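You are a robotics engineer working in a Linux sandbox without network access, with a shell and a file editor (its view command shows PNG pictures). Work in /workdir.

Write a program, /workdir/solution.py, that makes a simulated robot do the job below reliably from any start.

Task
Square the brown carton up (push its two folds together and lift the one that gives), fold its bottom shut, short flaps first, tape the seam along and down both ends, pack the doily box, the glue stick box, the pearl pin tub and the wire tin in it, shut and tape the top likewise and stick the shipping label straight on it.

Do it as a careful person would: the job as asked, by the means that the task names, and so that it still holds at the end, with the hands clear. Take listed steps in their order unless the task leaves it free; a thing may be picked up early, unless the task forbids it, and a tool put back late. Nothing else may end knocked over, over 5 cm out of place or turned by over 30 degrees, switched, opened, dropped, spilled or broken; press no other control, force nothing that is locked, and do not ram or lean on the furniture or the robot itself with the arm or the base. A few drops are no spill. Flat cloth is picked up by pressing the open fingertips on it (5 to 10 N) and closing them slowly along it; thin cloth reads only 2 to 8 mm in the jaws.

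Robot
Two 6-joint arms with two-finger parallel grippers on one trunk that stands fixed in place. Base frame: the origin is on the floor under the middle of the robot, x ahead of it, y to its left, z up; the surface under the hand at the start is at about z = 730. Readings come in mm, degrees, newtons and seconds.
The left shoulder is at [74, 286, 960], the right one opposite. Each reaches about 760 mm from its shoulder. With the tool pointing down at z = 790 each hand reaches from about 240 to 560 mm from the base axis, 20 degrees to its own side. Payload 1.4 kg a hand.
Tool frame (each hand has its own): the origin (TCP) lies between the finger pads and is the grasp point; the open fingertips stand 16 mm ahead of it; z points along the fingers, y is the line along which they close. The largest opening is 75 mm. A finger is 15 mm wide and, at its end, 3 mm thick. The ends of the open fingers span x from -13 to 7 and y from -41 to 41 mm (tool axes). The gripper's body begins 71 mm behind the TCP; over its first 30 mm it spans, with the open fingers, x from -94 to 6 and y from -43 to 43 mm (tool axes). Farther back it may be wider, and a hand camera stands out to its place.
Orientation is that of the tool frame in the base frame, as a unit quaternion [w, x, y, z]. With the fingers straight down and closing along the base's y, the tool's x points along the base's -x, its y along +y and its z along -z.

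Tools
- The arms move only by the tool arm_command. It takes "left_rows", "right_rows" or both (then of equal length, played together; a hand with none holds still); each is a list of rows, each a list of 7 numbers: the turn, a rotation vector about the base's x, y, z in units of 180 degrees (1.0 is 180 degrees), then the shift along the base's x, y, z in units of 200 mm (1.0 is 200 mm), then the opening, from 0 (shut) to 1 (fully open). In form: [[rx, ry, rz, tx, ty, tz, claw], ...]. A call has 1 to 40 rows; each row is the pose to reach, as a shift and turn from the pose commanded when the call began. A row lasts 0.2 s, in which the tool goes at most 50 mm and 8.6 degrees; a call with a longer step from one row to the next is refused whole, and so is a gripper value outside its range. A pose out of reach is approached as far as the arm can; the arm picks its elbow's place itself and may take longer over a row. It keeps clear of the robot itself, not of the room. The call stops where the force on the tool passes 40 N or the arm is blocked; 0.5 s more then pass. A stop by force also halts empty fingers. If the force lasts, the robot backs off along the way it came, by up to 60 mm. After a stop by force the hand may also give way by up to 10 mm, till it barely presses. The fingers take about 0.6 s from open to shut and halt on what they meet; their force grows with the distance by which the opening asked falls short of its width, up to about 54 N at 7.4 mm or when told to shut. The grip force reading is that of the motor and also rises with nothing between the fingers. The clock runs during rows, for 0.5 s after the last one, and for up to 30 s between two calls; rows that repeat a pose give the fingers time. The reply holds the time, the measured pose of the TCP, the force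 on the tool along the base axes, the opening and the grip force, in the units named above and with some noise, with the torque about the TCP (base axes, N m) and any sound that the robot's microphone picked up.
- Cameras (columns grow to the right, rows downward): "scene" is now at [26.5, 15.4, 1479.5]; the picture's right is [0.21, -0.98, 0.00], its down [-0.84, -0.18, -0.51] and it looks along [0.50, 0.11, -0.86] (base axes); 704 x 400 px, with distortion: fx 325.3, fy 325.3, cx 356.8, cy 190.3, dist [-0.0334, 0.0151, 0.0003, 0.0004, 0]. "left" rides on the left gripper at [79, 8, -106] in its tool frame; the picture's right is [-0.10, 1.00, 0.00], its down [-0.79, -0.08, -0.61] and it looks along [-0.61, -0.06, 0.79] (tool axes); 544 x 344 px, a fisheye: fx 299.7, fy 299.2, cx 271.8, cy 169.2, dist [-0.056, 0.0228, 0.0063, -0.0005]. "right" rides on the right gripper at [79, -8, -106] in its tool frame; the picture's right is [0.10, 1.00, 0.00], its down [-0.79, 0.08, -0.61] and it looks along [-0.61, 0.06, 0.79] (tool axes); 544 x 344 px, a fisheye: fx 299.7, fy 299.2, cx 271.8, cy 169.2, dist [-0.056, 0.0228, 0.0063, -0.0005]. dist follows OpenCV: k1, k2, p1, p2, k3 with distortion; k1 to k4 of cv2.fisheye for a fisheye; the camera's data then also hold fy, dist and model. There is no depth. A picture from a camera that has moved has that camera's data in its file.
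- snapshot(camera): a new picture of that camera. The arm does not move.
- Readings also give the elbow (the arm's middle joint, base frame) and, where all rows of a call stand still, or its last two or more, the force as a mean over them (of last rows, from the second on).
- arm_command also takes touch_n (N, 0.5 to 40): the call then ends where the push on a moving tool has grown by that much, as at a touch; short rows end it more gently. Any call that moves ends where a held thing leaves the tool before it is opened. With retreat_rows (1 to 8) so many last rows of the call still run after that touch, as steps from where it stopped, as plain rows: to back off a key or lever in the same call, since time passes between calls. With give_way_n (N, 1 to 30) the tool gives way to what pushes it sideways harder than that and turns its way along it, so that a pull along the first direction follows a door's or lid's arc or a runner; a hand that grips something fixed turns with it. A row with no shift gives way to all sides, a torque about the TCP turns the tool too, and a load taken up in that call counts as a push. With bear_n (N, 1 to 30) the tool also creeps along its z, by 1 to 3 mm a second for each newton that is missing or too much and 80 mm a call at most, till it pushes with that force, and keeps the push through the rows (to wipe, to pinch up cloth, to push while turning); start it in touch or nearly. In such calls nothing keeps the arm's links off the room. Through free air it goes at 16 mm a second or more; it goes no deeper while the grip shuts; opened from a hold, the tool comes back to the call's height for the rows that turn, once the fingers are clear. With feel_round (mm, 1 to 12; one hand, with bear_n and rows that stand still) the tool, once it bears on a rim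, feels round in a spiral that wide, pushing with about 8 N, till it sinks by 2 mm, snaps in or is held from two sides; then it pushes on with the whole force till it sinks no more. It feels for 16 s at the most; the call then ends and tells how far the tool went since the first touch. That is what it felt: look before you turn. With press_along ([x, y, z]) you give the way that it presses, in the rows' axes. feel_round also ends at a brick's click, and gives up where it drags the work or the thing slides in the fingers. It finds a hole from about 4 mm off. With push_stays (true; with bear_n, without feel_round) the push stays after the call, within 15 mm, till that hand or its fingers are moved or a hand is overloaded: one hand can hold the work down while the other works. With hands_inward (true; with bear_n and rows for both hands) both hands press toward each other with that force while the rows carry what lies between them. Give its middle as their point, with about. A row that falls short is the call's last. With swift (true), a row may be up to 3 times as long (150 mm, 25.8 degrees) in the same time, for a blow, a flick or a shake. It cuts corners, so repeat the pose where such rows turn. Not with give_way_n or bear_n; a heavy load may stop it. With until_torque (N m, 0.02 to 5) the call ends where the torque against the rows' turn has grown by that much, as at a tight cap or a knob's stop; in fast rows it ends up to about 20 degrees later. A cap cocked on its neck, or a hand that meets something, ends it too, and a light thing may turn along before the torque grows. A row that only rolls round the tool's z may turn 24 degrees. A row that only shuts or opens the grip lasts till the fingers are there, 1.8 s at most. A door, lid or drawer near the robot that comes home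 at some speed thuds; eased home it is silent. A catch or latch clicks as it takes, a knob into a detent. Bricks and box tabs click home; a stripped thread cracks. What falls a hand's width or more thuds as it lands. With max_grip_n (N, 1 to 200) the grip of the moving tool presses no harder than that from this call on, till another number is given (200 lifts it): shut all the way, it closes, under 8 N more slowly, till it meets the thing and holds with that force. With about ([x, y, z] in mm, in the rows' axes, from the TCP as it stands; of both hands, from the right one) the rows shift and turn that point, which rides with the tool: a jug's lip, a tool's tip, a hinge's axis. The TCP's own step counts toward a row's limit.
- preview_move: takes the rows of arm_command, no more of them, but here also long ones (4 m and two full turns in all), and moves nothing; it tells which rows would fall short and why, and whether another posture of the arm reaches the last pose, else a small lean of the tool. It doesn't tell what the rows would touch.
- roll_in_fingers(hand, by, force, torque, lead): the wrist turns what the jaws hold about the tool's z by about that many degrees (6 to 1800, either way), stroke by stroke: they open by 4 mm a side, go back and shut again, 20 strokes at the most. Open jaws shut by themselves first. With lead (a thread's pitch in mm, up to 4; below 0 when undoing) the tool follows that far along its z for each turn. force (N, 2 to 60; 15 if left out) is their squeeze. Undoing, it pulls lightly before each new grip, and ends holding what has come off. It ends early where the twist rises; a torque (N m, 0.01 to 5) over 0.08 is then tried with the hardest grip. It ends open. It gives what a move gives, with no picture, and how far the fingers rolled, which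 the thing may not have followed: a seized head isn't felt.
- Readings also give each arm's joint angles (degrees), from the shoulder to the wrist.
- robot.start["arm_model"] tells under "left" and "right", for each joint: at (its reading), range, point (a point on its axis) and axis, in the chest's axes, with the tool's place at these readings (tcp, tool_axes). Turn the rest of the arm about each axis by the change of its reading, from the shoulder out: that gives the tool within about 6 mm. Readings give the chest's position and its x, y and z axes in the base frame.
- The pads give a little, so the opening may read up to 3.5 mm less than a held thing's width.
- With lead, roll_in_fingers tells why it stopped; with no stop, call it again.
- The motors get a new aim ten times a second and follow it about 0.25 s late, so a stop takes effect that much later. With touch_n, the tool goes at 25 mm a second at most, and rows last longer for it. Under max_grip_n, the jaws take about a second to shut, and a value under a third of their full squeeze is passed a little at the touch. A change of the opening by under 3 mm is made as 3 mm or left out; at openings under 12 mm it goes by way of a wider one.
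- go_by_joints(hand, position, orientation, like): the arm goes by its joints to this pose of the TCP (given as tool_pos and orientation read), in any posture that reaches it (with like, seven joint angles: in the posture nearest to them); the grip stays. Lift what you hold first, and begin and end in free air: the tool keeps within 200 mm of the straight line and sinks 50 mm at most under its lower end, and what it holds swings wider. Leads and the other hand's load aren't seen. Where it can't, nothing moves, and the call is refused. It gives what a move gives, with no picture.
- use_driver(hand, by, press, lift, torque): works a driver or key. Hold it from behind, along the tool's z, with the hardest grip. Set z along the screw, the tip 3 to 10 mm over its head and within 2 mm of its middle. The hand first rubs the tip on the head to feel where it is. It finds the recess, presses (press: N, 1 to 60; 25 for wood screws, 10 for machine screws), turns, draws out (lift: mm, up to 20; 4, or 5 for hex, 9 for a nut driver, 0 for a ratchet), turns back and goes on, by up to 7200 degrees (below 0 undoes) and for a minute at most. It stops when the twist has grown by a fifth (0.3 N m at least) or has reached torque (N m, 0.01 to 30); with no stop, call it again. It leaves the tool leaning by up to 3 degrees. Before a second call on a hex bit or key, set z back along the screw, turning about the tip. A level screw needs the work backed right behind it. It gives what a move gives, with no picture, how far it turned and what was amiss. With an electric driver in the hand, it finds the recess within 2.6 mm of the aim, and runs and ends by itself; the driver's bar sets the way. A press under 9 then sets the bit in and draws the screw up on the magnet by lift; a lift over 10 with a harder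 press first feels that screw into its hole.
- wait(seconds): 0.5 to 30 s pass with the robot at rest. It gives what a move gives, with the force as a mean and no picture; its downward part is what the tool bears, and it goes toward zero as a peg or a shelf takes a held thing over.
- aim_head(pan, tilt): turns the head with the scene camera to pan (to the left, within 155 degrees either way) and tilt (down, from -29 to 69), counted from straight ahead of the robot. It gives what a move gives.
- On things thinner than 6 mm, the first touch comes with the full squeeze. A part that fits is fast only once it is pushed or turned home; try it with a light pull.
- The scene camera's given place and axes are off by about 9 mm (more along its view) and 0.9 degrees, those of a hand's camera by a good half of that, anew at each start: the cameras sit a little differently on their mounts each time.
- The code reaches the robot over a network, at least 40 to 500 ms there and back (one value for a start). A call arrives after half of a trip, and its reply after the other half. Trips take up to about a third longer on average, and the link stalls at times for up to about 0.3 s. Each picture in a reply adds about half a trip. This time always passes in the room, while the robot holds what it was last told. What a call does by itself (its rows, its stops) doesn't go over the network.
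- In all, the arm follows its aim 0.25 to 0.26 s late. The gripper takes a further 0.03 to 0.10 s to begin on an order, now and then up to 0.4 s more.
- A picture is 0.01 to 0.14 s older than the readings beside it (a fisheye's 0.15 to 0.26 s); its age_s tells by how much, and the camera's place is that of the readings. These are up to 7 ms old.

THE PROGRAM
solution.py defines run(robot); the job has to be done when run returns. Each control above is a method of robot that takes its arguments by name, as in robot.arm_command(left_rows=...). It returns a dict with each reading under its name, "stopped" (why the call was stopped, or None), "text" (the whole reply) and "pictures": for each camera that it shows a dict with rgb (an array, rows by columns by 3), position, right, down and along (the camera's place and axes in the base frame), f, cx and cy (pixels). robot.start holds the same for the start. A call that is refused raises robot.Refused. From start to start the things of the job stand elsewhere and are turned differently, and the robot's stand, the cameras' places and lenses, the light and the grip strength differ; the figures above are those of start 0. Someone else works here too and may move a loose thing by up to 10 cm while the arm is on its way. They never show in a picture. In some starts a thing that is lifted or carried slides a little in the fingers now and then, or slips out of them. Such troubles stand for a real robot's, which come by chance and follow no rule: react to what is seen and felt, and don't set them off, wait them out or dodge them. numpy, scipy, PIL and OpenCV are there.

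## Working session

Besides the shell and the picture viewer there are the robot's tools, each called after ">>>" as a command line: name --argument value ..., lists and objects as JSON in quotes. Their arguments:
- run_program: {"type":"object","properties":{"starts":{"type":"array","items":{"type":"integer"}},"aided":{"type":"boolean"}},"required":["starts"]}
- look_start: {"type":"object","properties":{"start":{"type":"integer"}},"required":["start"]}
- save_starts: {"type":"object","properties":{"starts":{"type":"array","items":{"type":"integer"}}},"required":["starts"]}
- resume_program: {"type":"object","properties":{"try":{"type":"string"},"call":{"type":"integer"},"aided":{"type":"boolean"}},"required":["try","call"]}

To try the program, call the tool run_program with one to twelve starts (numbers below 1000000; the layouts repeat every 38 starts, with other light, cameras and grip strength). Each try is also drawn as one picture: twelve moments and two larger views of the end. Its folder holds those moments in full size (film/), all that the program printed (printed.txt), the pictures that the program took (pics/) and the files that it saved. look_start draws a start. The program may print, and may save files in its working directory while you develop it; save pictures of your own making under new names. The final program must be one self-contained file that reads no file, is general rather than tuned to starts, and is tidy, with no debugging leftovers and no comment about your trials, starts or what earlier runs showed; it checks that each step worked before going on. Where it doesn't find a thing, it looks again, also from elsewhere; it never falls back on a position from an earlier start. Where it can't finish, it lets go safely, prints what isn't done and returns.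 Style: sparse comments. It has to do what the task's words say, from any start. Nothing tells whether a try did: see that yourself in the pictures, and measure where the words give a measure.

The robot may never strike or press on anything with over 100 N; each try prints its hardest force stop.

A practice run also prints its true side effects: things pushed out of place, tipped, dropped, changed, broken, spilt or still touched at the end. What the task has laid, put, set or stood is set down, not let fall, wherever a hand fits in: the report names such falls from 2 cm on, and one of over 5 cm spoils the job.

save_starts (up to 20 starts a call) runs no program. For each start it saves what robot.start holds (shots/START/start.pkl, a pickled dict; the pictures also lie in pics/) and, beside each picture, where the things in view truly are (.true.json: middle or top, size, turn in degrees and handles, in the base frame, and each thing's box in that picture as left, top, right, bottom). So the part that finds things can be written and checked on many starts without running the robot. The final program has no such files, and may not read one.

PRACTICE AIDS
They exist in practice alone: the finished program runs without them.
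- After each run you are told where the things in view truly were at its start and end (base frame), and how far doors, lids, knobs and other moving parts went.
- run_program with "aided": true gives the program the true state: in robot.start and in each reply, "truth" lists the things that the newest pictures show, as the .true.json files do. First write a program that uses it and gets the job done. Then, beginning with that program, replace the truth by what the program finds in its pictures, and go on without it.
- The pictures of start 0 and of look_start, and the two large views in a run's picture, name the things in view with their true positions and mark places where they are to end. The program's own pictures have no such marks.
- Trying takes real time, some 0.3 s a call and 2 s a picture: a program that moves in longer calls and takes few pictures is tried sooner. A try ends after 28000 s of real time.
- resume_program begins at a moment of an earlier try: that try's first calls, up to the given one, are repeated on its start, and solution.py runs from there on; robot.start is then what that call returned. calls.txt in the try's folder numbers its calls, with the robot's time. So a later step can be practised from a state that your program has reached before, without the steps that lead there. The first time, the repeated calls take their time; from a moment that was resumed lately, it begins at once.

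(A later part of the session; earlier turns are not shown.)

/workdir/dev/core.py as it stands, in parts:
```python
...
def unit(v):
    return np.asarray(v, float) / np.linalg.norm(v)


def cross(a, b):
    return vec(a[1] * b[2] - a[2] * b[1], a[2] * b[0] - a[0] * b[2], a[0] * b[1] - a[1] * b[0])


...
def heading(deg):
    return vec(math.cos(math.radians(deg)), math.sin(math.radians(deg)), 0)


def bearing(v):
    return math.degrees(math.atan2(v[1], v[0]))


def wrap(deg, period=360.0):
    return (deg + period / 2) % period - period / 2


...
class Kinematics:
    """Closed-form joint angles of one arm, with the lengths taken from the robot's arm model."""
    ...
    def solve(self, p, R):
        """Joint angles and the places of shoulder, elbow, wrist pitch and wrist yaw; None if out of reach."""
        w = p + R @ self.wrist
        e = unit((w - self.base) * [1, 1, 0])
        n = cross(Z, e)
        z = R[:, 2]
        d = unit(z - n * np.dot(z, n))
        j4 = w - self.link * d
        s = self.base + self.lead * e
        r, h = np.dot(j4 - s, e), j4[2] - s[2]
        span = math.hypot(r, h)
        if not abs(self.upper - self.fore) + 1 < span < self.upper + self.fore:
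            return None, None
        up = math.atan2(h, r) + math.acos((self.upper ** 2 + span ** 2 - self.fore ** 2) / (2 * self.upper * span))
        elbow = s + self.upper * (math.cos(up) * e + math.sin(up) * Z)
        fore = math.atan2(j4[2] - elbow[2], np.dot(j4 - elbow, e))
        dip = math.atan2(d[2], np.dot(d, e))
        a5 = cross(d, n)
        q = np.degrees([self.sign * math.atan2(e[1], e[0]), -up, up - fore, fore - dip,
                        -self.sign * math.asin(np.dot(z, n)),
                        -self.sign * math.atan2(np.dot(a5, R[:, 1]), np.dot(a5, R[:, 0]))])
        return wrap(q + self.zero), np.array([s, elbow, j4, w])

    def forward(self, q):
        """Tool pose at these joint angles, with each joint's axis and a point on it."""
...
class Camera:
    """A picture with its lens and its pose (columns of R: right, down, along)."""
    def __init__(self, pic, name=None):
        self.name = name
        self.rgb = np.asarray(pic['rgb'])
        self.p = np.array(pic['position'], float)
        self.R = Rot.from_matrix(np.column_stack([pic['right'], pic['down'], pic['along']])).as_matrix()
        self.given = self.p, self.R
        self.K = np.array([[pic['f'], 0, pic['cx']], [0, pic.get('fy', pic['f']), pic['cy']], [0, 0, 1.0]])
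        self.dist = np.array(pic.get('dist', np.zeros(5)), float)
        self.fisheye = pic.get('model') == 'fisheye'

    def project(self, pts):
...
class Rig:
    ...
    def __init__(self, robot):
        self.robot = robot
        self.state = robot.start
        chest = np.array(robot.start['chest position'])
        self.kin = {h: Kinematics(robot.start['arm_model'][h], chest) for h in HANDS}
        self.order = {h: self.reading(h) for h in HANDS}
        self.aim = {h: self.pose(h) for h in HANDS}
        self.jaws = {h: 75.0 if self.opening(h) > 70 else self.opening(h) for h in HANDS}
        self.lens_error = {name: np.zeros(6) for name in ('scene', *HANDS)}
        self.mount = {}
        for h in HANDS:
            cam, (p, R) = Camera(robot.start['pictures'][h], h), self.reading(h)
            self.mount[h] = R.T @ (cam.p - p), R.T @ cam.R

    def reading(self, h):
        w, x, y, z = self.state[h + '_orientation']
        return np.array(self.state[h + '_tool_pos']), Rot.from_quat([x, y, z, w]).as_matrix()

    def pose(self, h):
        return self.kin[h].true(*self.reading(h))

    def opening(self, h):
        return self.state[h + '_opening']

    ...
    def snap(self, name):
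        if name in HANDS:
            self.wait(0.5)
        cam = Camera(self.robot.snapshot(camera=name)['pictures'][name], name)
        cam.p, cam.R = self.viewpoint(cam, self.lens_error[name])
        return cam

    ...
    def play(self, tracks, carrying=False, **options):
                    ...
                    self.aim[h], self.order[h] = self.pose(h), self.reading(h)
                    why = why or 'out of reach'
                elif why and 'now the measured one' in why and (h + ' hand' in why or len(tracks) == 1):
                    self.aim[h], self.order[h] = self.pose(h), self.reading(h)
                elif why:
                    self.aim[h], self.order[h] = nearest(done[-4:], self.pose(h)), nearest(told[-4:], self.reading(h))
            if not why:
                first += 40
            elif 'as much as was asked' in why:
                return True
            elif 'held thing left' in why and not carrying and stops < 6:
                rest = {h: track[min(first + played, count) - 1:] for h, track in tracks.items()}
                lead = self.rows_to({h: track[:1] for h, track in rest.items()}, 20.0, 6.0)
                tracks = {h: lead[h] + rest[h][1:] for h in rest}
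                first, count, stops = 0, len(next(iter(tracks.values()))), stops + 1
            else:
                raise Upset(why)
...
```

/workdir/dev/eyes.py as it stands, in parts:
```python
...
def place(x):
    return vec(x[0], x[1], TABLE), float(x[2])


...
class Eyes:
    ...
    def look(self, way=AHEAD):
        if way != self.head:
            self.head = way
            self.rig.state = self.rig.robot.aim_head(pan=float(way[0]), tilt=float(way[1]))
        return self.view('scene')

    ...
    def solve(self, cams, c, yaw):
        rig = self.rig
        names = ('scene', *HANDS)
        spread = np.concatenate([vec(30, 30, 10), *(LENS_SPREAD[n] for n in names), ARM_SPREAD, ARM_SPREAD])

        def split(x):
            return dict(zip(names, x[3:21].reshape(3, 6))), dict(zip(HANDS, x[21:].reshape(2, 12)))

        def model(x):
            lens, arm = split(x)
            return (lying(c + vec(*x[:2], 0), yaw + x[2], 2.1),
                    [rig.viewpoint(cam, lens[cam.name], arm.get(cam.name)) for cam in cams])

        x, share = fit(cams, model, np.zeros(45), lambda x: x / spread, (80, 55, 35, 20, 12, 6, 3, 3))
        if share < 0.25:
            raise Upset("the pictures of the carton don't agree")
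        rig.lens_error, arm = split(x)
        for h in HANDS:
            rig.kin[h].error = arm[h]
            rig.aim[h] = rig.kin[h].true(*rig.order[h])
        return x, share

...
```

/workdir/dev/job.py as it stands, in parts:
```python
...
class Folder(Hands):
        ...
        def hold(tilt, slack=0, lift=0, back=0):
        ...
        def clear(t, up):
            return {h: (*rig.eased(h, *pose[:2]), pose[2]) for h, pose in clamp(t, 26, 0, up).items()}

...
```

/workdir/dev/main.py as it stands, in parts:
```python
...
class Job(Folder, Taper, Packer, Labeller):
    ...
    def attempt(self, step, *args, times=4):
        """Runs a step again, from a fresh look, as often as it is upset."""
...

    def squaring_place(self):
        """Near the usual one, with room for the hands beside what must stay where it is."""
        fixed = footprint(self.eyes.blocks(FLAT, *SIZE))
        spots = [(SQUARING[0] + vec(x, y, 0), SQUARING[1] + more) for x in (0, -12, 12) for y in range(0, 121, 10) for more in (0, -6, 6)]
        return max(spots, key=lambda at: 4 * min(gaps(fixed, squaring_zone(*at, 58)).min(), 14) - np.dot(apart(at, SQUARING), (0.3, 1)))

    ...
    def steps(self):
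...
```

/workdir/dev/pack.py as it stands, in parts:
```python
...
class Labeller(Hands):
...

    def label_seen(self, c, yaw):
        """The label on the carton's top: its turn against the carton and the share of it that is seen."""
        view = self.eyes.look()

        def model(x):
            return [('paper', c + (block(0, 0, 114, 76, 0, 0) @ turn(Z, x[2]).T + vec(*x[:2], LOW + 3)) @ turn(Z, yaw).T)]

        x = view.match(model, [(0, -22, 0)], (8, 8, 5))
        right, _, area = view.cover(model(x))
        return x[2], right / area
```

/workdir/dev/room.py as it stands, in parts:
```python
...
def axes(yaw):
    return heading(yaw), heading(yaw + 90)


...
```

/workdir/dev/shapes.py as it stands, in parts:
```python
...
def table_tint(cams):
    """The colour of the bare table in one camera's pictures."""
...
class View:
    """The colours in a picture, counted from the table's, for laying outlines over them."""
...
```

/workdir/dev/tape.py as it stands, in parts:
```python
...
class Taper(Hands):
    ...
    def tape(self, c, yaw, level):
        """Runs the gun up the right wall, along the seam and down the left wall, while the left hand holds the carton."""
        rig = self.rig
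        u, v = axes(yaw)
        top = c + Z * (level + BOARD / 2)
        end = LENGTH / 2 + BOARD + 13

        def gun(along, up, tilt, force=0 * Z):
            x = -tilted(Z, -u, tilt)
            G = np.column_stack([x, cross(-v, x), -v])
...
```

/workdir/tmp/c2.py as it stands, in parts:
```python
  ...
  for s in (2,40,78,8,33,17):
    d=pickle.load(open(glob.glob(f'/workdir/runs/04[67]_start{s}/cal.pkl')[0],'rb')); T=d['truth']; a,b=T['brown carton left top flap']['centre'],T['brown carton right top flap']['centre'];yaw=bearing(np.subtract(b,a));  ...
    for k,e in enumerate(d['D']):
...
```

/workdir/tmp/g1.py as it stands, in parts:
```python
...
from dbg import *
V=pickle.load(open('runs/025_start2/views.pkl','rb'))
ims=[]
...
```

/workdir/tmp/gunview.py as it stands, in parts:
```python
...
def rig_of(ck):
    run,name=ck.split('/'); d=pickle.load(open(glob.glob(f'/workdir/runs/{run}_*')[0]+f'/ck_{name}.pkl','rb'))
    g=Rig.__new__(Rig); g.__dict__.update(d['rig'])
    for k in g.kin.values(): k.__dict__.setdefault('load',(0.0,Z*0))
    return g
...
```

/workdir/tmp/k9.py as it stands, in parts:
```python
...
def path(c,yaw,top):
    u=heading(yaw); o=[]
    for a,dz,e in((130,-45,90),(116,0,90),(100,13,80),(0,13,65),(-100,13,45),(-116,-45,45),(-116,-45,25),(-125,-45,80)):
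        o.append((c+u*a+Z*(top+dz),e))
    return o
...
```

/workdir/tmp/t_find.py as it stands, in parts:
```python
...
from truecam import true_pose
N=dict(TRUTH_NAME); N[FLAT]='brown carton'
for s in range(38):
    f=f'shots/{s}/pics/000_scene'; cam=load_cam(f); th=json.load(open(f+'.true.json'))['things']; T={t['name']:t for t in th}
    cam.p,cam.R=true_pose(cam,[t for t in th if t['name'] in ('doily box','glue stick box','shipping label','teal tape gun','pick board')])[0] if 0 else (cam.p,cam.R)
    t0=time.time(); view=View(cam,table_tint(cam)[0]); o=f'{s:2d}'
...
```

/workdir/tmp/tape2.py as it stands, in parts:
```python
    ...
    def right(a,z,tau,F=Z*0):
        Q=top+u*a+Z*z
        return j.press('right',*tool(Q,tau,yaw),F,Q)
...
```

```bash
cd /workdir; cp dev/dbg.py old/dbg_079.py
cat > dev/dbg.py <<'EOF'
from main import *
import pickle, os, json, glob, sys, time, traceback, inspect
np.set_printoptions(precision=1, suppress=True, linewidth=200)
TRUTH_NAME={DOILIES:DOILIES,GLUE:GLUE,TUB:TUB,TIN:TIN,GUN:'teal tape gun',LABEL:LABEL,FLAT:'brown carton'}
class Halt(Exception): pass
LOG=[]
def log(*a,show=False):
    line=' '.join(str(x) for x in a); LOG.append(line)
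    if show: print(line)
def where():
    f=[x for x in inspect.stack(0) if x.filename.endswith(('job.py','tape.py','pack.py','main.py','eyes.py'))]
    return '<'.join(f'{x.function}:{x.lineno}' for x in f[:2])
class Spy:
    """Wraps the robot: logs each call, keeps truth."""
    def __init__(s, robot):
        s.r=robot; s.start=robot.start; s.Refused=robot.Refused; s.n=0; s.truth={}; s.fresh=set(); s.time=0; s.peak=0
        s._t(robot.start)
    def _t(s,r):
        if r.get('pictures'): s.fresh={t['name'] for t in r.get('truth',[]) or []}
        for t in r.get('truth',[]) or []: s.truth[t['name']]=t
    def __getattr__(s,name):
        f=getattr(s.r,name)
        def g(**k):
            r=f(**k); s.n+=1; s._t(r); s.time=r.get('time',s.time)
            if r.get('heard'): log(f'  #{s.n} HEARD',r['heard'],where(),show=not set(map(str,np.ravel(r['heard'])))<={'rip','snap'} and 'thud' in str(r['heard']))
            if name not in('snapshot','preview_move','aim_head'):
                hs=[h for h in HANDS if h+'_rows' in k or k.get('hand')==h]
                o={a:b for a,b in k.items() if not a.endswith('_rows') and a not in ('like','position','orientation','hand')}
                line=f'  #{s.n} {where()} {o if o else ""} '
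                for h in hs or HANDS:
                    line+=f"{h[0].upper()} {np.array(r[h+'_tool_pos'])} F{np.array(r[h+'_ft_force'])} o{r[h+'_opening']} "
                known=('left_','right_','chest','head','time','text','truth','pictures','stopped','heard')
                ex={a:b for a,b in r.items() if not a.startswith(known) and 'joints allow' not in a}
                bad=any('out of reach' in a for a in r) or bool(r['stopped'] and 'as much as was asked' not in r['stopped'])
                log(line, (r['stopped'] or '').replace('; the commanded pose now lies on the row\'s line, as far along as the tool got',' [line]').replace('the force on the tool changed by as much as was asked','touch'), ex or '',show=bad)
            return r
        return g
def load_cam(path):
    d=json.load(open(path+'.json')); d['rgb']=cv2.imread(path+'.png')[...,::-1]
    return Camera(d,os.path.basename(path).split('_')[1])
def rectify(cam,z,x0,x1,y0,y1,s=2.0,grid=50):
    xs=np.arange(x1,x0,-1/s); ys=np.arange(y1,y0,-1/s)
    P=np.stack([*np.meshgrid(xs,ys,indexing='ij'),np.full((len(xs),len(ys)),z)],-1)
    px=cam.project(P).astype(np.float32)
    im=cv2.remap(np.ascontiguousarray(cam.rgb[...,::-1]),px[...,0],px[...,1],cv2.INTER_CUBIC)
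    if grid:
        ov=im.copy()
        for x in np.arange(math.ceil(x0/grid)*grid,x1,grid):
            r=int((x1-x)*s); cv2.line(ov,(0,r),(im.shape[1],r),(255,255,255),1); cv2.putText(im,str(int(x)),(0,r-2),0,0.4,(0,0,255),1); cv2.putText(ov,str(int(x)),(0,r-2),0,0.4,(0,0,255),1)
        for y in np.arange(math.ceil(y0/grid)*grid,y1,grid):
            c=int((y1-y)*s); cv2.line(ov,(c,0),(c,im.shape[0]),(255,255,255),1); cv2.putText(im,str(int(y)),(c+1,10),0,0.4,(0,0,255),1); cv2.putText(ov,str(int(y)),(c+1,10),0,0.4,(0,0,255),1)
        im=cv2.addWeighted(im,0.6,ov,0.4,0)
    return im
def tile(ims,c):
    H=max(i.shape[0] for i in ims); W=max(i.shape[1] for i in ims); rows=(len(ims)+c-1)//c
    m=np.zeros((rows*H,c*W,3),np.uint8)
    for k,i in enumerate(ims): m[k//c*H:k//c*H+i.shape[0],k%c*W:k%c*W+i.shape[1]]=i
    return m
def carton_state(T):
    o=[]; c=T.get('brown carton')
    if c: o.append(f"c{[round(x) for x in c['centre']]} y{c['yaw']:.0f} t{c['tilt']}")
    for n,t in sorted(T.items()):
        if 'now' in t and abs(t['now'])>1.5 and 'back wall' not in n and 'right wall' not in n: o.append(''.join(w[0] for w in n.split()[2:])+f"={t['now']:.0f}")
    return ' '.join(o)
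def true_carton(T):
    """place as the shapes count it"""
    t=T['brown carton']; skew=T['brown carton left wall']['now']; c=vec(*t['centre'][:2],730); z=t['centre'][2]; yaw=t['yaw']
    if z<745 and t['tilt'] is not None and 'brown carton left top flap' in T and 'brown carton right top flap' in T and skew<20:
        yaw=bearing(np.subtract(T['brown carton right top flap']['centre'],T['brown carton left top flap']['centre']))
    if z<745 or z>865: return c,yaw,skew
    if z<800: return c-heading(yaw+180-skew)*71.75,yaw,180-skew
    return c+heading(yaw+skew)*71.75,yaw,skew
def offline_kin(s=2):
    st=pickle.load(open(f'/workdir/shots/{s}/start.pkl','rb'))
    return {h:Kinematics(st['arm_model'][h],np.array(st['chest position'])) for h in HANDS}
def hand_points(jaws=75):
    g=jaws/2; P=[]
    for s in(-1,1):
        for x,z,t in((7,16,3),(-8,16,3),(-29,-5,10),(-50,-27,16),(-72,-36,19),(-94,-45,23),(-94,-60,23),(7,-60,23),(7,-48,23),(7,-16,13)):
            P+=[(x,s*g,z),(x,s*(g+t),z)]
        P+=[(x,s*43,z) for x in(-94,-44,6) for z in(-60,-82)]
        P+=[(95,s*20,-119),(79,s*20,-103),(79,s*20,-135),(40,0,-117)]
    P+=[(-44+30*math.cos(a),30*math.sin(a),z) for a in np.arange(0,6.2,.785) for z in(-120,-165,-210)]
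    return np.array(P,float)
def plate_clear(p,R,jaws=75):
    P=p+hand_points(jaws)@R.T
    return np.maximum(P[:,0]-160,P[:,2]-862).min()
def arm_spheres(kin,p,R,jaws):
    q,P=kin.solve(p,R)
    if q is None: return None
    _,_,ax,_=kin.forward(q); s,el,j4,w=P; d=unit(w-j4); n=ax[1]; a5=np.cross(d,n)
    L=lambda a,b,k: [a+(b-a)*t for t in np.linspace(0,1,k)]
    o=[(c,33.3) for c in L(w+a5*68+d*5.6,w+d*5.6,3)]+[(c,36) for c in L(j4,el,6)]+[(j4+n*s*12+a5*3.6,43.3) for s in(-1,1)]
    o+=[(c,24) for c in L(w,p+R@vec(-44,0,-100),4)]+[(p+R@vec(a,s*40,-69),5) for a in np.linspace(-87,-3,4) for s in(-1,0,1)]
    o+=[(c,6) for s in(-1,1) for c in L(p+R@vec(0,s*(jaws/2+2),8),p+R@vec(-15,s*(jaws/2+12),-45),3)+[p+R@vec(-50,s*(jaws/2+12),-40),p+R@vec(-84,s*(jaws/2+12),-50)]]
    o+=[(p+R@vec(79,0,-119),16),(p+R@vec(40,0,-117),10),(p+R@vec(-88,0,-100),10)]
    return np.array([a for a,b in o]),np.array([b for a,b in o])
GUN_SPHERES=np.array([(x,-17,0,17) for x in range(-145,-20,20)]+[(36.5+36*math.cos(a),10+36*math.sin(a),z,17) for a in np.arange(0,6.2,.785) for z in(-12,12)]+[(140.5,-49.5,z,13) for z in(-16,16)]+[(105,-30,z,13) for z in(-16,16)])
def arm_gap(K,left,right,hold=None):
    A=arm_spheres(K['left'],*left);B=arm_spheres(K['right'],*right)
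    if A is None or B is None: return -99
    if hold is not None:
        B=np.vstack([B[0],right[0]+(GUN_SPHERES[:,:3]-hold[0])@hold[1]@right[1].T]),np.r_[B[1],GUN_SPHERES[:,3]]
    return (np.linalg.norm(A[0][:,None]-B[0],axis=2)-A[1][:,None]-B[1]).min()

VIEWS={}
def watch(spy):
    """Logs what the eyes find beside the truth."""
    def wrap_(cls,name,after):
        f=getattr(cls,name); f=getattr(f,'plain',f)
        def g(s,*a,**k):
            t=time.process_time()
            try: r=f(s,*a,**k)
            except (Upset,Stuck) as e:
                after(s,a,e,time.process_time()-t); raise
            after(s,a,r,time.process_time()-t); return r
        g.plain=f; setattr(cls,name,g)
    def err(name,at):
        t=spy.truth.get(TRUTH_NAME.get(name))
        if not t: return ''
        c,yaw=(true_carton(spy.truth)[:2] if name==FLAT else (vec(*t['centre']),t['yaw']))
        return f"err {(at[0]-c)[:2]} {0 if name in ROUND else wrap(at[1]-yaw,180):.1f}"+('' if t['name'] in spy.fresh else ' (old)')+(f" TILT {t['tilt']}" if name!=FLAT and (t['tilt'] or 0)>8 and name!=GUN else '')
    def snap(s,a,cam,dt): VIEWS[spy.n]=dict(name=cam.name,p=cam.p,R=cam.R,truth={k:v for k,v in spy.truth.items() if k in spy.fresh},where=where(),hands={h:(*s.pose(h),s.opening(h)) for h in HANDS})
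    wrap_(Rig,'snap',snap)
    wrap_(View,'locate',lambda s,a,r,dt: log(f'@{spy.n} locate {a[0]} worth {r[0]:.2f} {r[1]}',err(a[0],place(r[1])),f'{dt:.1f}s'))
    wrap_(Eyes,'confirm',lambda s,a,r,dt: log(f'@{spy.n} confirm {a[1]}',r if isinstance(r,Exception) else '',err(a[1],s.places[a[1]])))
    def carton_(s,a,r,dt):
        o=''
        if 'brown carton' in spy.truth:
            c,yaw,sk=true_carton(spy.truth); o=f'err {(r[0]-c)[:2]} {wrap(r[1]-yaw,180):.1f} {r[2]-sk:.1f} | '+carton_state(spy.truth)
        log(f'@{spy.n} carton {r[0][:2]} {r[1]:.1f} skew {r[2]:.1f} {r[3]} agree {r[4]:.2f}',o,f'{dt:.1f}s')
    wrap_(Eyes,'carton',carton_)
    wrap_(Eyes,'expect',lambda s,a,r,dt: log(f'@{spy.n} expect',r if isinstance(r,Exception) else r-vec(*a[1][:2],a[2]),carton_state(spy.truth)))
    wrap_(Eyes,'solve',lambda s,a,r,dt: log(f'@{spy.n} solve',r if isinstance(r,Exception) else f'{r[1]:.2f} {r[0]}',f'{dt:.1f}s'))
    for cls,name in ((Taper,'taped'),(Packer,'packed'),(Labeller,'label_seen'),(Taper,'parking'),(Packer,'spot'),(Job,'squaring_place')):
        if hasattr(cls,name): wrap_(cls,name,lambda s,a,r,dt,name=name: log(f'@{spy.n} {name}',np.round(r,2).tolist() if name in('taped','label_seen') and not isinstance(r,Exception) else r,f'{dt:.1f}s',show=name in('taped','label_seen')))
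    for cls in (Upset,Stuck):
        def init(s,*a,cls=cls): Exception.__init__(s,*a); log(f'!! #{spy.n} {cls.__name__}',*[str(x)[:110] for x in a],where(),show=True)
        cls.__init__=init
def state_line(spy):
    T=spy.truth; o=carton_state(T)
    if 'brown carton' in T:
        c,yaw,_=true_carton(T); u,v=axes(yaw)
        for n in (*SIZE,LABEL):
            t=T.get(n)
            if t and np.linalg.norm(t['centre'][:2]-c[:2])<110: d=t['centre']-c; o+=f" | {n.split()[0]} {d@u:.0f},{d@v:.0f},{d[2]:.0f} y{wrap(t['yaw']-yaw,180):.0f} t{t['tilt']}"
    return o
def save(job,spy,name):
    rig=job.rig; keep=rig.robot,rig.state; rig.robot=None; rig.state={k:v for k,v in rig.state.items() if k!='pictures'}
    pickle.dump(dict(job=job,n=spy.n,truth=spy.truth),open(f'ck_{name}.pkl','wb')); rig.robot,rig.state=keep
def begin(robot,ck=None):
    spy=Spy(robot); watch(spy)
    if not ck: return spy,Job(Rig(spy))
    run,name=ck.split('/')
    d=pickle.load(open(glob.glob(f'/workdir/runs/{run}_*')[0]+f'/ck_{name}.pkl','rb'))
    job=d['job']; job.rig.robot=spy
    if 'left_tool_pos' in robot.start: job.rig.state=robot.start
    spy.n=d['n']; spy.truth={**d['truth'],**spy.truth}
    return spy,job
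def finish():
    open('log.txt','w').write('\n'.join(LOG)+'\n'); pickle.dump(VIEWS,open('views.pkl','wb')); LOG.clear(); VIEWS.clear()
def debug_run(robot,ck=None,last=99,brief=False):
    spy,job=begin(robot,ck); first=int(ck.split('/')[1]) if ck else 0
    try:
        for k,(name,*step) in enumerate(job.steps()):
            if k<first: continue
            save(job,spy,k)
            log(f'== {k} {name} call {spy.n} t{spy.time:.0f} |',state_line(spy),show=not brief)
            if k>last: break
            job.attempt(*step)
        else: log('== done call',spy.n,f't{spy.time:.0f}',state_line(spy),show=True)
    except Stuck: log('STUCK in',k,name,state_line(spy),show=True)
    except Exception: log(traceback.format_exc()[-1500:],show=True)
    finally: finish()
def run_dir(run): return sorted(glob.glob(f'/workdir/runs/{run}_*'))[-1]
def old_view(run,n,tints=None):
    """The View of call n of a run, with its calibrated pose and record."""
    d=run_dir(run); rec=pickle.load(open(d+'/views.pkl','rb'))[n]
    f=[f for f in glob.glob(f"{d}/pics/*_{rec['name']}.png") if int(os.path.basename(f).split('_')[0])==n][0]
    cam=load_cam(f[:-4]); cam.p,cam.R=rec['p'],rec['R']
    if tints is None:
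        job=pickle.load(open(sorted(glob.glob(d+'/ck_*.pkl'),key=os.path.getmtime)[-1],'rb'))['job']; tints=job.eyes.tints
    return View(cam,tints.get(cam.name,table_tint([cam]) if cam.name not in tints else None)),rec
EOF
cat > solution.py <<'EOF'
import sys; sys.path.insert(0,'/workdir/dev')
from dbg import *
def run(robot): debug_run(robot)
EOF
cd dev; python -c "
from dbg import *
print('ok')"; python -m pyflakes --version 2>&1 | head -1
```

```text
ok
python3.13: No module named pyflakes
```

>>> run_program --starts '[2]' --aided true

```text
start 2: the program ran to its end; ended at 0 s after 0 calls; force stops 0; side effects: none; picture: runs/080_start2/film.png
truly, at the start (base frame, mm): brown carton middle [386.0, 0.0, 732.0], turned -88.0 degrees; doily box middle [496.0, 194.0, 746.0], turned -64.0 degrees; brown carton inside top [347.0, -1.0, 803.0], turned -88.0 degrees; glue stick box middle [346.0, 247.0, 741.0], turned -36.0 degrees; pearl pin tub middle [630.0, -142.0, 747.0], turned 127.0 degrees; wire tin middle [788.0, -315.0, 743.0], turned 159.0 degrees; shipping label middle [539.0, 330.0, 805.0], turned -91.0 degrees; doily ruffle middle [202.0, 558.0, 769.0], turned -16.0 degrees; doily ruffle middle [285.0, 574.0, 769.0], turned 31.0 degrees; doily ruffle middle [186.0, 643.0, 769.0], turned -157.0 degrees; doily ruffle middle [268.0, 659.0, 769.0], turned -110.0 degrees; ribbon bow middle [390.0, 595.0, 762.0], turned 101.0 degrees; teal tape gun middle [497.0, -400.0, 759.0], turned 16.0 degrees; pick board middle [277.0, 617.0, 743.0], turned -79.0 degrees; doily ruffle middle [351.0, 675.0, 769.0], turned -63.0 degrees; brown carton right bottom flap middle [315.0, -173.0, 734.0], turned to -0.0 degrees (shut 90.0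, open 0.0)
truly, at the end (base frame, mm): brown carton middle [386.0, 0.0, 732.0], turned -88.0 degrees; doily box middle [496.0, 194.0, 746.0], turned -64.0 degrees; brown carton inside top [347.0, -1.0, 803.0], turned -88.0 degrees; glue stick box middle [346.0, 247.0, 741.0], turned -36.0 degrees; pearl pin tub middle [630.0, -142.0, 747.0], turned 127.0 degrees; wire tin middle [788.0, -315.0, 743.0], turned 159.0 degrees; shipping label middle [539.0, 330.0, 805.0], turned -91.0 degrees; doily ruffle middle [202.0, 558.0, 769.0], turned -16.0 degrees; doily ruffle middle [285.0, 574.0, 769.0], turned 31.0 degrees; doily ruffle middle [186.0, 643.0, 769.0], turned -157.0 degrees; doily ruffle middle [268.0, 659.0, 769.0], turned -110.0 degrees; ribbon bow middle [390.0, 595.0, 762.0], turned 101.0 degrees; teal tape gun middle [497.0, -400.0, 759.0], turned 16.0 degrees; pick board middle [277.0, 617.0, 743.0], turned -79.0 degrees; doily ruffle middle [351.0, 675.0, 769.0], turned -63.0 degrees; brown carton right bottom flap middle [315.0, -173.0, 734.0], turned to -0.0 degrees (shut 90.0, open 0.0)
truly, parts that move: brown carton right bottom flap turns from 90 (shut) to 0 (open) degrees: -0 at the start, -0 to -0 on the way, -0 at the end
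Traceback (most recent call last):
  File "/workdir/dev/dbg.py", line 168, in debug_run
    log(f'== {k} {name} call {spy.n} t{spy.time:.0f} |',state_line(spy),show=not brief)
                                                        ~~~~~~~~~~^^^^^
  File "/workdir/dev/dbg.py", line 143, in state_line
    c,yaw,_=true_carton(T); u,v=axes(yaw)
            ~~~~~~~~~~~^^^
  File "/workdir/dev/dbg.py", line 67, in true_carton
    t=T['brown carton']; skew=T['brown carton left wall']['now']; c=vec(*t['centre'][:2],730); z=t['centre'][2]; yaw=t['yaw']
                              ~^^^^^^^^^^^^^^^^^^^^^^^^^^
KeyError: 'brown carton left wall'
```

```bash
cd /workdir; sed -i "s/skew=T\['brown carton left wall'\]\['now'\]; c=vec/skew=T.get('brown carton left wall',{}).get('now',2.0); c=vec/" dev/dbg.py; grep -n "skew=T" dev/dbg.py
```

```text
67:    t=T['brown carton']; skew=T.get('brown carton left wall',{}).get('now',2.0); c=vec(*t['centre'][:2],730); z=t['centre'][2]; yaw=t['yaw']
```

>>> run_program --starts '[2]' --aided true

```text
start 2: the program ran to its end; ended at 407 s after 229 calls; force stops 0; side effects: none; picture: runs/081_start2/film.png
truly, at the start (base frame, mm): brown carton middle [386.0, 0.0, 732.0], turned -88.0 degrees; doily box middle [496.0, 194.0, 746.0], turned -64.0 degrees; brown carton inside top [347.0, -1.0, 803.0], turned -88.0 degrees; glue stick box middle [346.0, 247.0, 741.0], turned -36.0 degrees; pearl pin tub middle [630.0, -142.0, 747.0], turned 127.0 degrees; wire tin middle [788.0, -315.0, 743.0], turned 159.0 degrees; shipping label middle [539.0, 330.0, 805.0], turned -91.0 degrees; doily ruffle middle [202.0, 558.0, 769.0], turned -16.0 degrees; doily ruffle middle [285.0, 574.0, 769.0], turned 31.0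 degrees; doily ruffle middle [186.0, 643.0, 769.0], turned -157.0 degrees; doily ruffle middle [268.0, 659.0, 769.0], turned -110.0 degrees; ribbon bow middle [390.0, 595.0, 762.0], turned 101.0 degrees; teal tape gun middle [497.0, -400.0, 759.0], turned 16.0 degrees; pick board middle [277.0, 617.0, 743.0], turned -79.0 degrees; doily ruffle middle [351.0, 675.0, 769.0], turned -63.0 degrees; brown carton right bottom flap middle [315.0, -173.0, 734.0], turned to -0.0 degrees (shut 90.0, open 0.0)
truly, at the end (base frame, mm): brown carton middle [382.0, -32.0, 846.0], turned -63.0 degrees; doily box middle [496.0, 194.0, 746.0], turned -64.0 degrees; brown carton inside top [446.0, 1.0, 886.0], turned -63.0 degrees; glue stick box middle [346.0, 247.0, 741.0], turned -36.0 degrees; pearl pin tub middle [630.0, -142.0, 747.0], turned 127.0 degrees; wire tin middle [788.0, -315.0, 743.0], turned 159.0 degrees; shipping label middle [539.0, 330.0, 805.0], turned -91.0 degrees; doily ruffle middle [202.0, 558.0, 769.0], turned -16.0 degrees; doily ruffle middle [285.0, 574.0, 769.0], turned 31.0 degrees; ribbon bow middle [390.0, 595.0, 762.0], turned 101.0 degrees; doily ruffle middle [186.0, 643.0, 769.0], turned -157.0 degrees; doily ruffle middle [268.0, 659.0, 769.0], turned -110.0 degrees; pick board middle [277.0, 617.0, 743.0], turned -79.0 degrees; doily ruffle middle [351.0, 675.0, 769.0], turned -63.0 degrees; teal tape gun middle [520.0, -417.0, 759.0], turned 57.0 degrees; brown carton left wall middle [399.0, 92.0, 846.0], turned to 90.4 degrees (shut 90.0, open 0.0)
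truly, parts that move: brown carton right bottom flap turns from 90 (shut) to 0 (open) degrees: -0 at the start, -0 to 172 on the way, 91.2 at the end; brown carton left wall turns from 90 (shut) to 0 (open) degrees: 2 at the start, 2 to 135 on the way, 90.4 at the end; brown carton left bottom flap turns from 90 (shut) to 0 (open) degrees: 0 at the start, -5.5 to 98.7 on the way, 86.6 at the end; brown carton left top flap turns from 90 (shut) to 0 (open) degrees: 0 at the start, 0 to 0 on the way, 0 at the end; brown carton front bottom flap turns from 90 (shut) to 0 (open) degrees: 0 at the start, -0.4 to 90.6 on the way, 52.9 at the end; brown carton front top flap turns from 90 (shut) to 0 (open) degrees: 0 at the start, -12.8 to 3.3 on the way, -1.3 at the end; brown carton back wall turns from 90 (shut) to 0 (open) degrees: 178 at the start, 45 to 178 on the way, 89.6 at the end; brown carton back bottom flap turns from 90 (shut) to 0 (open) degrees: 0 at the start, -1.4 to 76.7 on the way, 43.6 at the end
== 0 finding the things call 0 t0 | c[386, 0, 732] y-88 t0
== 1 squaring the carton up call 62 t70 | c[386, 0, 732] y-88 t0 lw=2
== 2 standing the carton up call 86 t126 | c[376, -4, 732] y-88 t0 lw=81
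== 3 folding the bottom shut call 98 t149 | c[339, -77, 846] y-45 t90 lw=78
== 4 getting the tape gun ready call 133 t216 | c[353, -88, 846] y-44 t90 bbf=14 fbf=53 lbf=89 lw=87 rbf=91
== 5 taping the bottom call 148 t239 | c[353, -88, 846] y-44 t90 bbf=14 fbf=53 lbf=89 lw=87 rbf=91
@201 taped [0.0, 0.0, -0.0] 0.2s
== 6 turning the carton over call 201 t357 | c[382, -32, 846] y-63 t90 bbf=44 btf=9 fbf=53 lbf=87 lw=90 rbf=91
  #205 go:263<carry:270  L [378.1 116.7 837.8] F[0.2 0.1 1.6] o0.0 R [ 490.2 -128.7  859.6] F[-0.6 -0.7  1.4] o0.0   {'right hand out of reach, approached as far as the arm can': 'row 6 (row 6: joint 4 at its end (1 is at the shoulder); short by 23.0 mm and 0.0 degrees)'}
!! #205 Upset out of reach go:263<carry:270
  #212 go:263<carry:270  L [379.7 118.1 841.2] F[-0.8  0.8  1. ] o0.0 R [ 488.6 -126.9  863.6] F[-2.6  0.5  1.6] o0.0   {'right hand out of reach, approached as far as the arm can': 'row 6 (row 6: joint 4 at its end (1 is at the shoulder); short by 19.0 mm and 0.0 degrees)'}
!! #212 Upset out of reach go:263<carry:270
  #219 go:263<carry:270  L [379.7 116.6 836.8] F[-0.3  0.1  1.3] o0.0 R [ 491.6 -125.4  857.9] F[-0.3 -0.6  0.9] o0.0   {'right hand out of reach, approached as far as the arm can': 'row 6 (row 6: joint 4 at its end (1 is at the shoulder); short by 13.0 mm and 1.0 degrees)'}
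!! #219 Upset out of reach go:263<carry:270
  #226 go:263<carry:270  L [379.2 116.6 837.9] F[ 0.  -0.3  1.5] o0.0 R [ 486.1 -124.1  865.2] F[-0.9 -0.2  0.3] o0.0   {'right hand out of reach, approached as far as the arm can': 'row 6 (row 6: joint 4 at its end (1 is at the shoulder); short by 19.0 mm and 0.0 degrees)'}
!! #226 Upset out of reach go:263<carry:270
!! #229 Stuck out of reach attempt:18
STUCK in 6 turning the carton over c[382, -32, 846] y-63 t90 bbf=44 btf=9 fbf=53 lbf=87 lw=90 rbf=91
```

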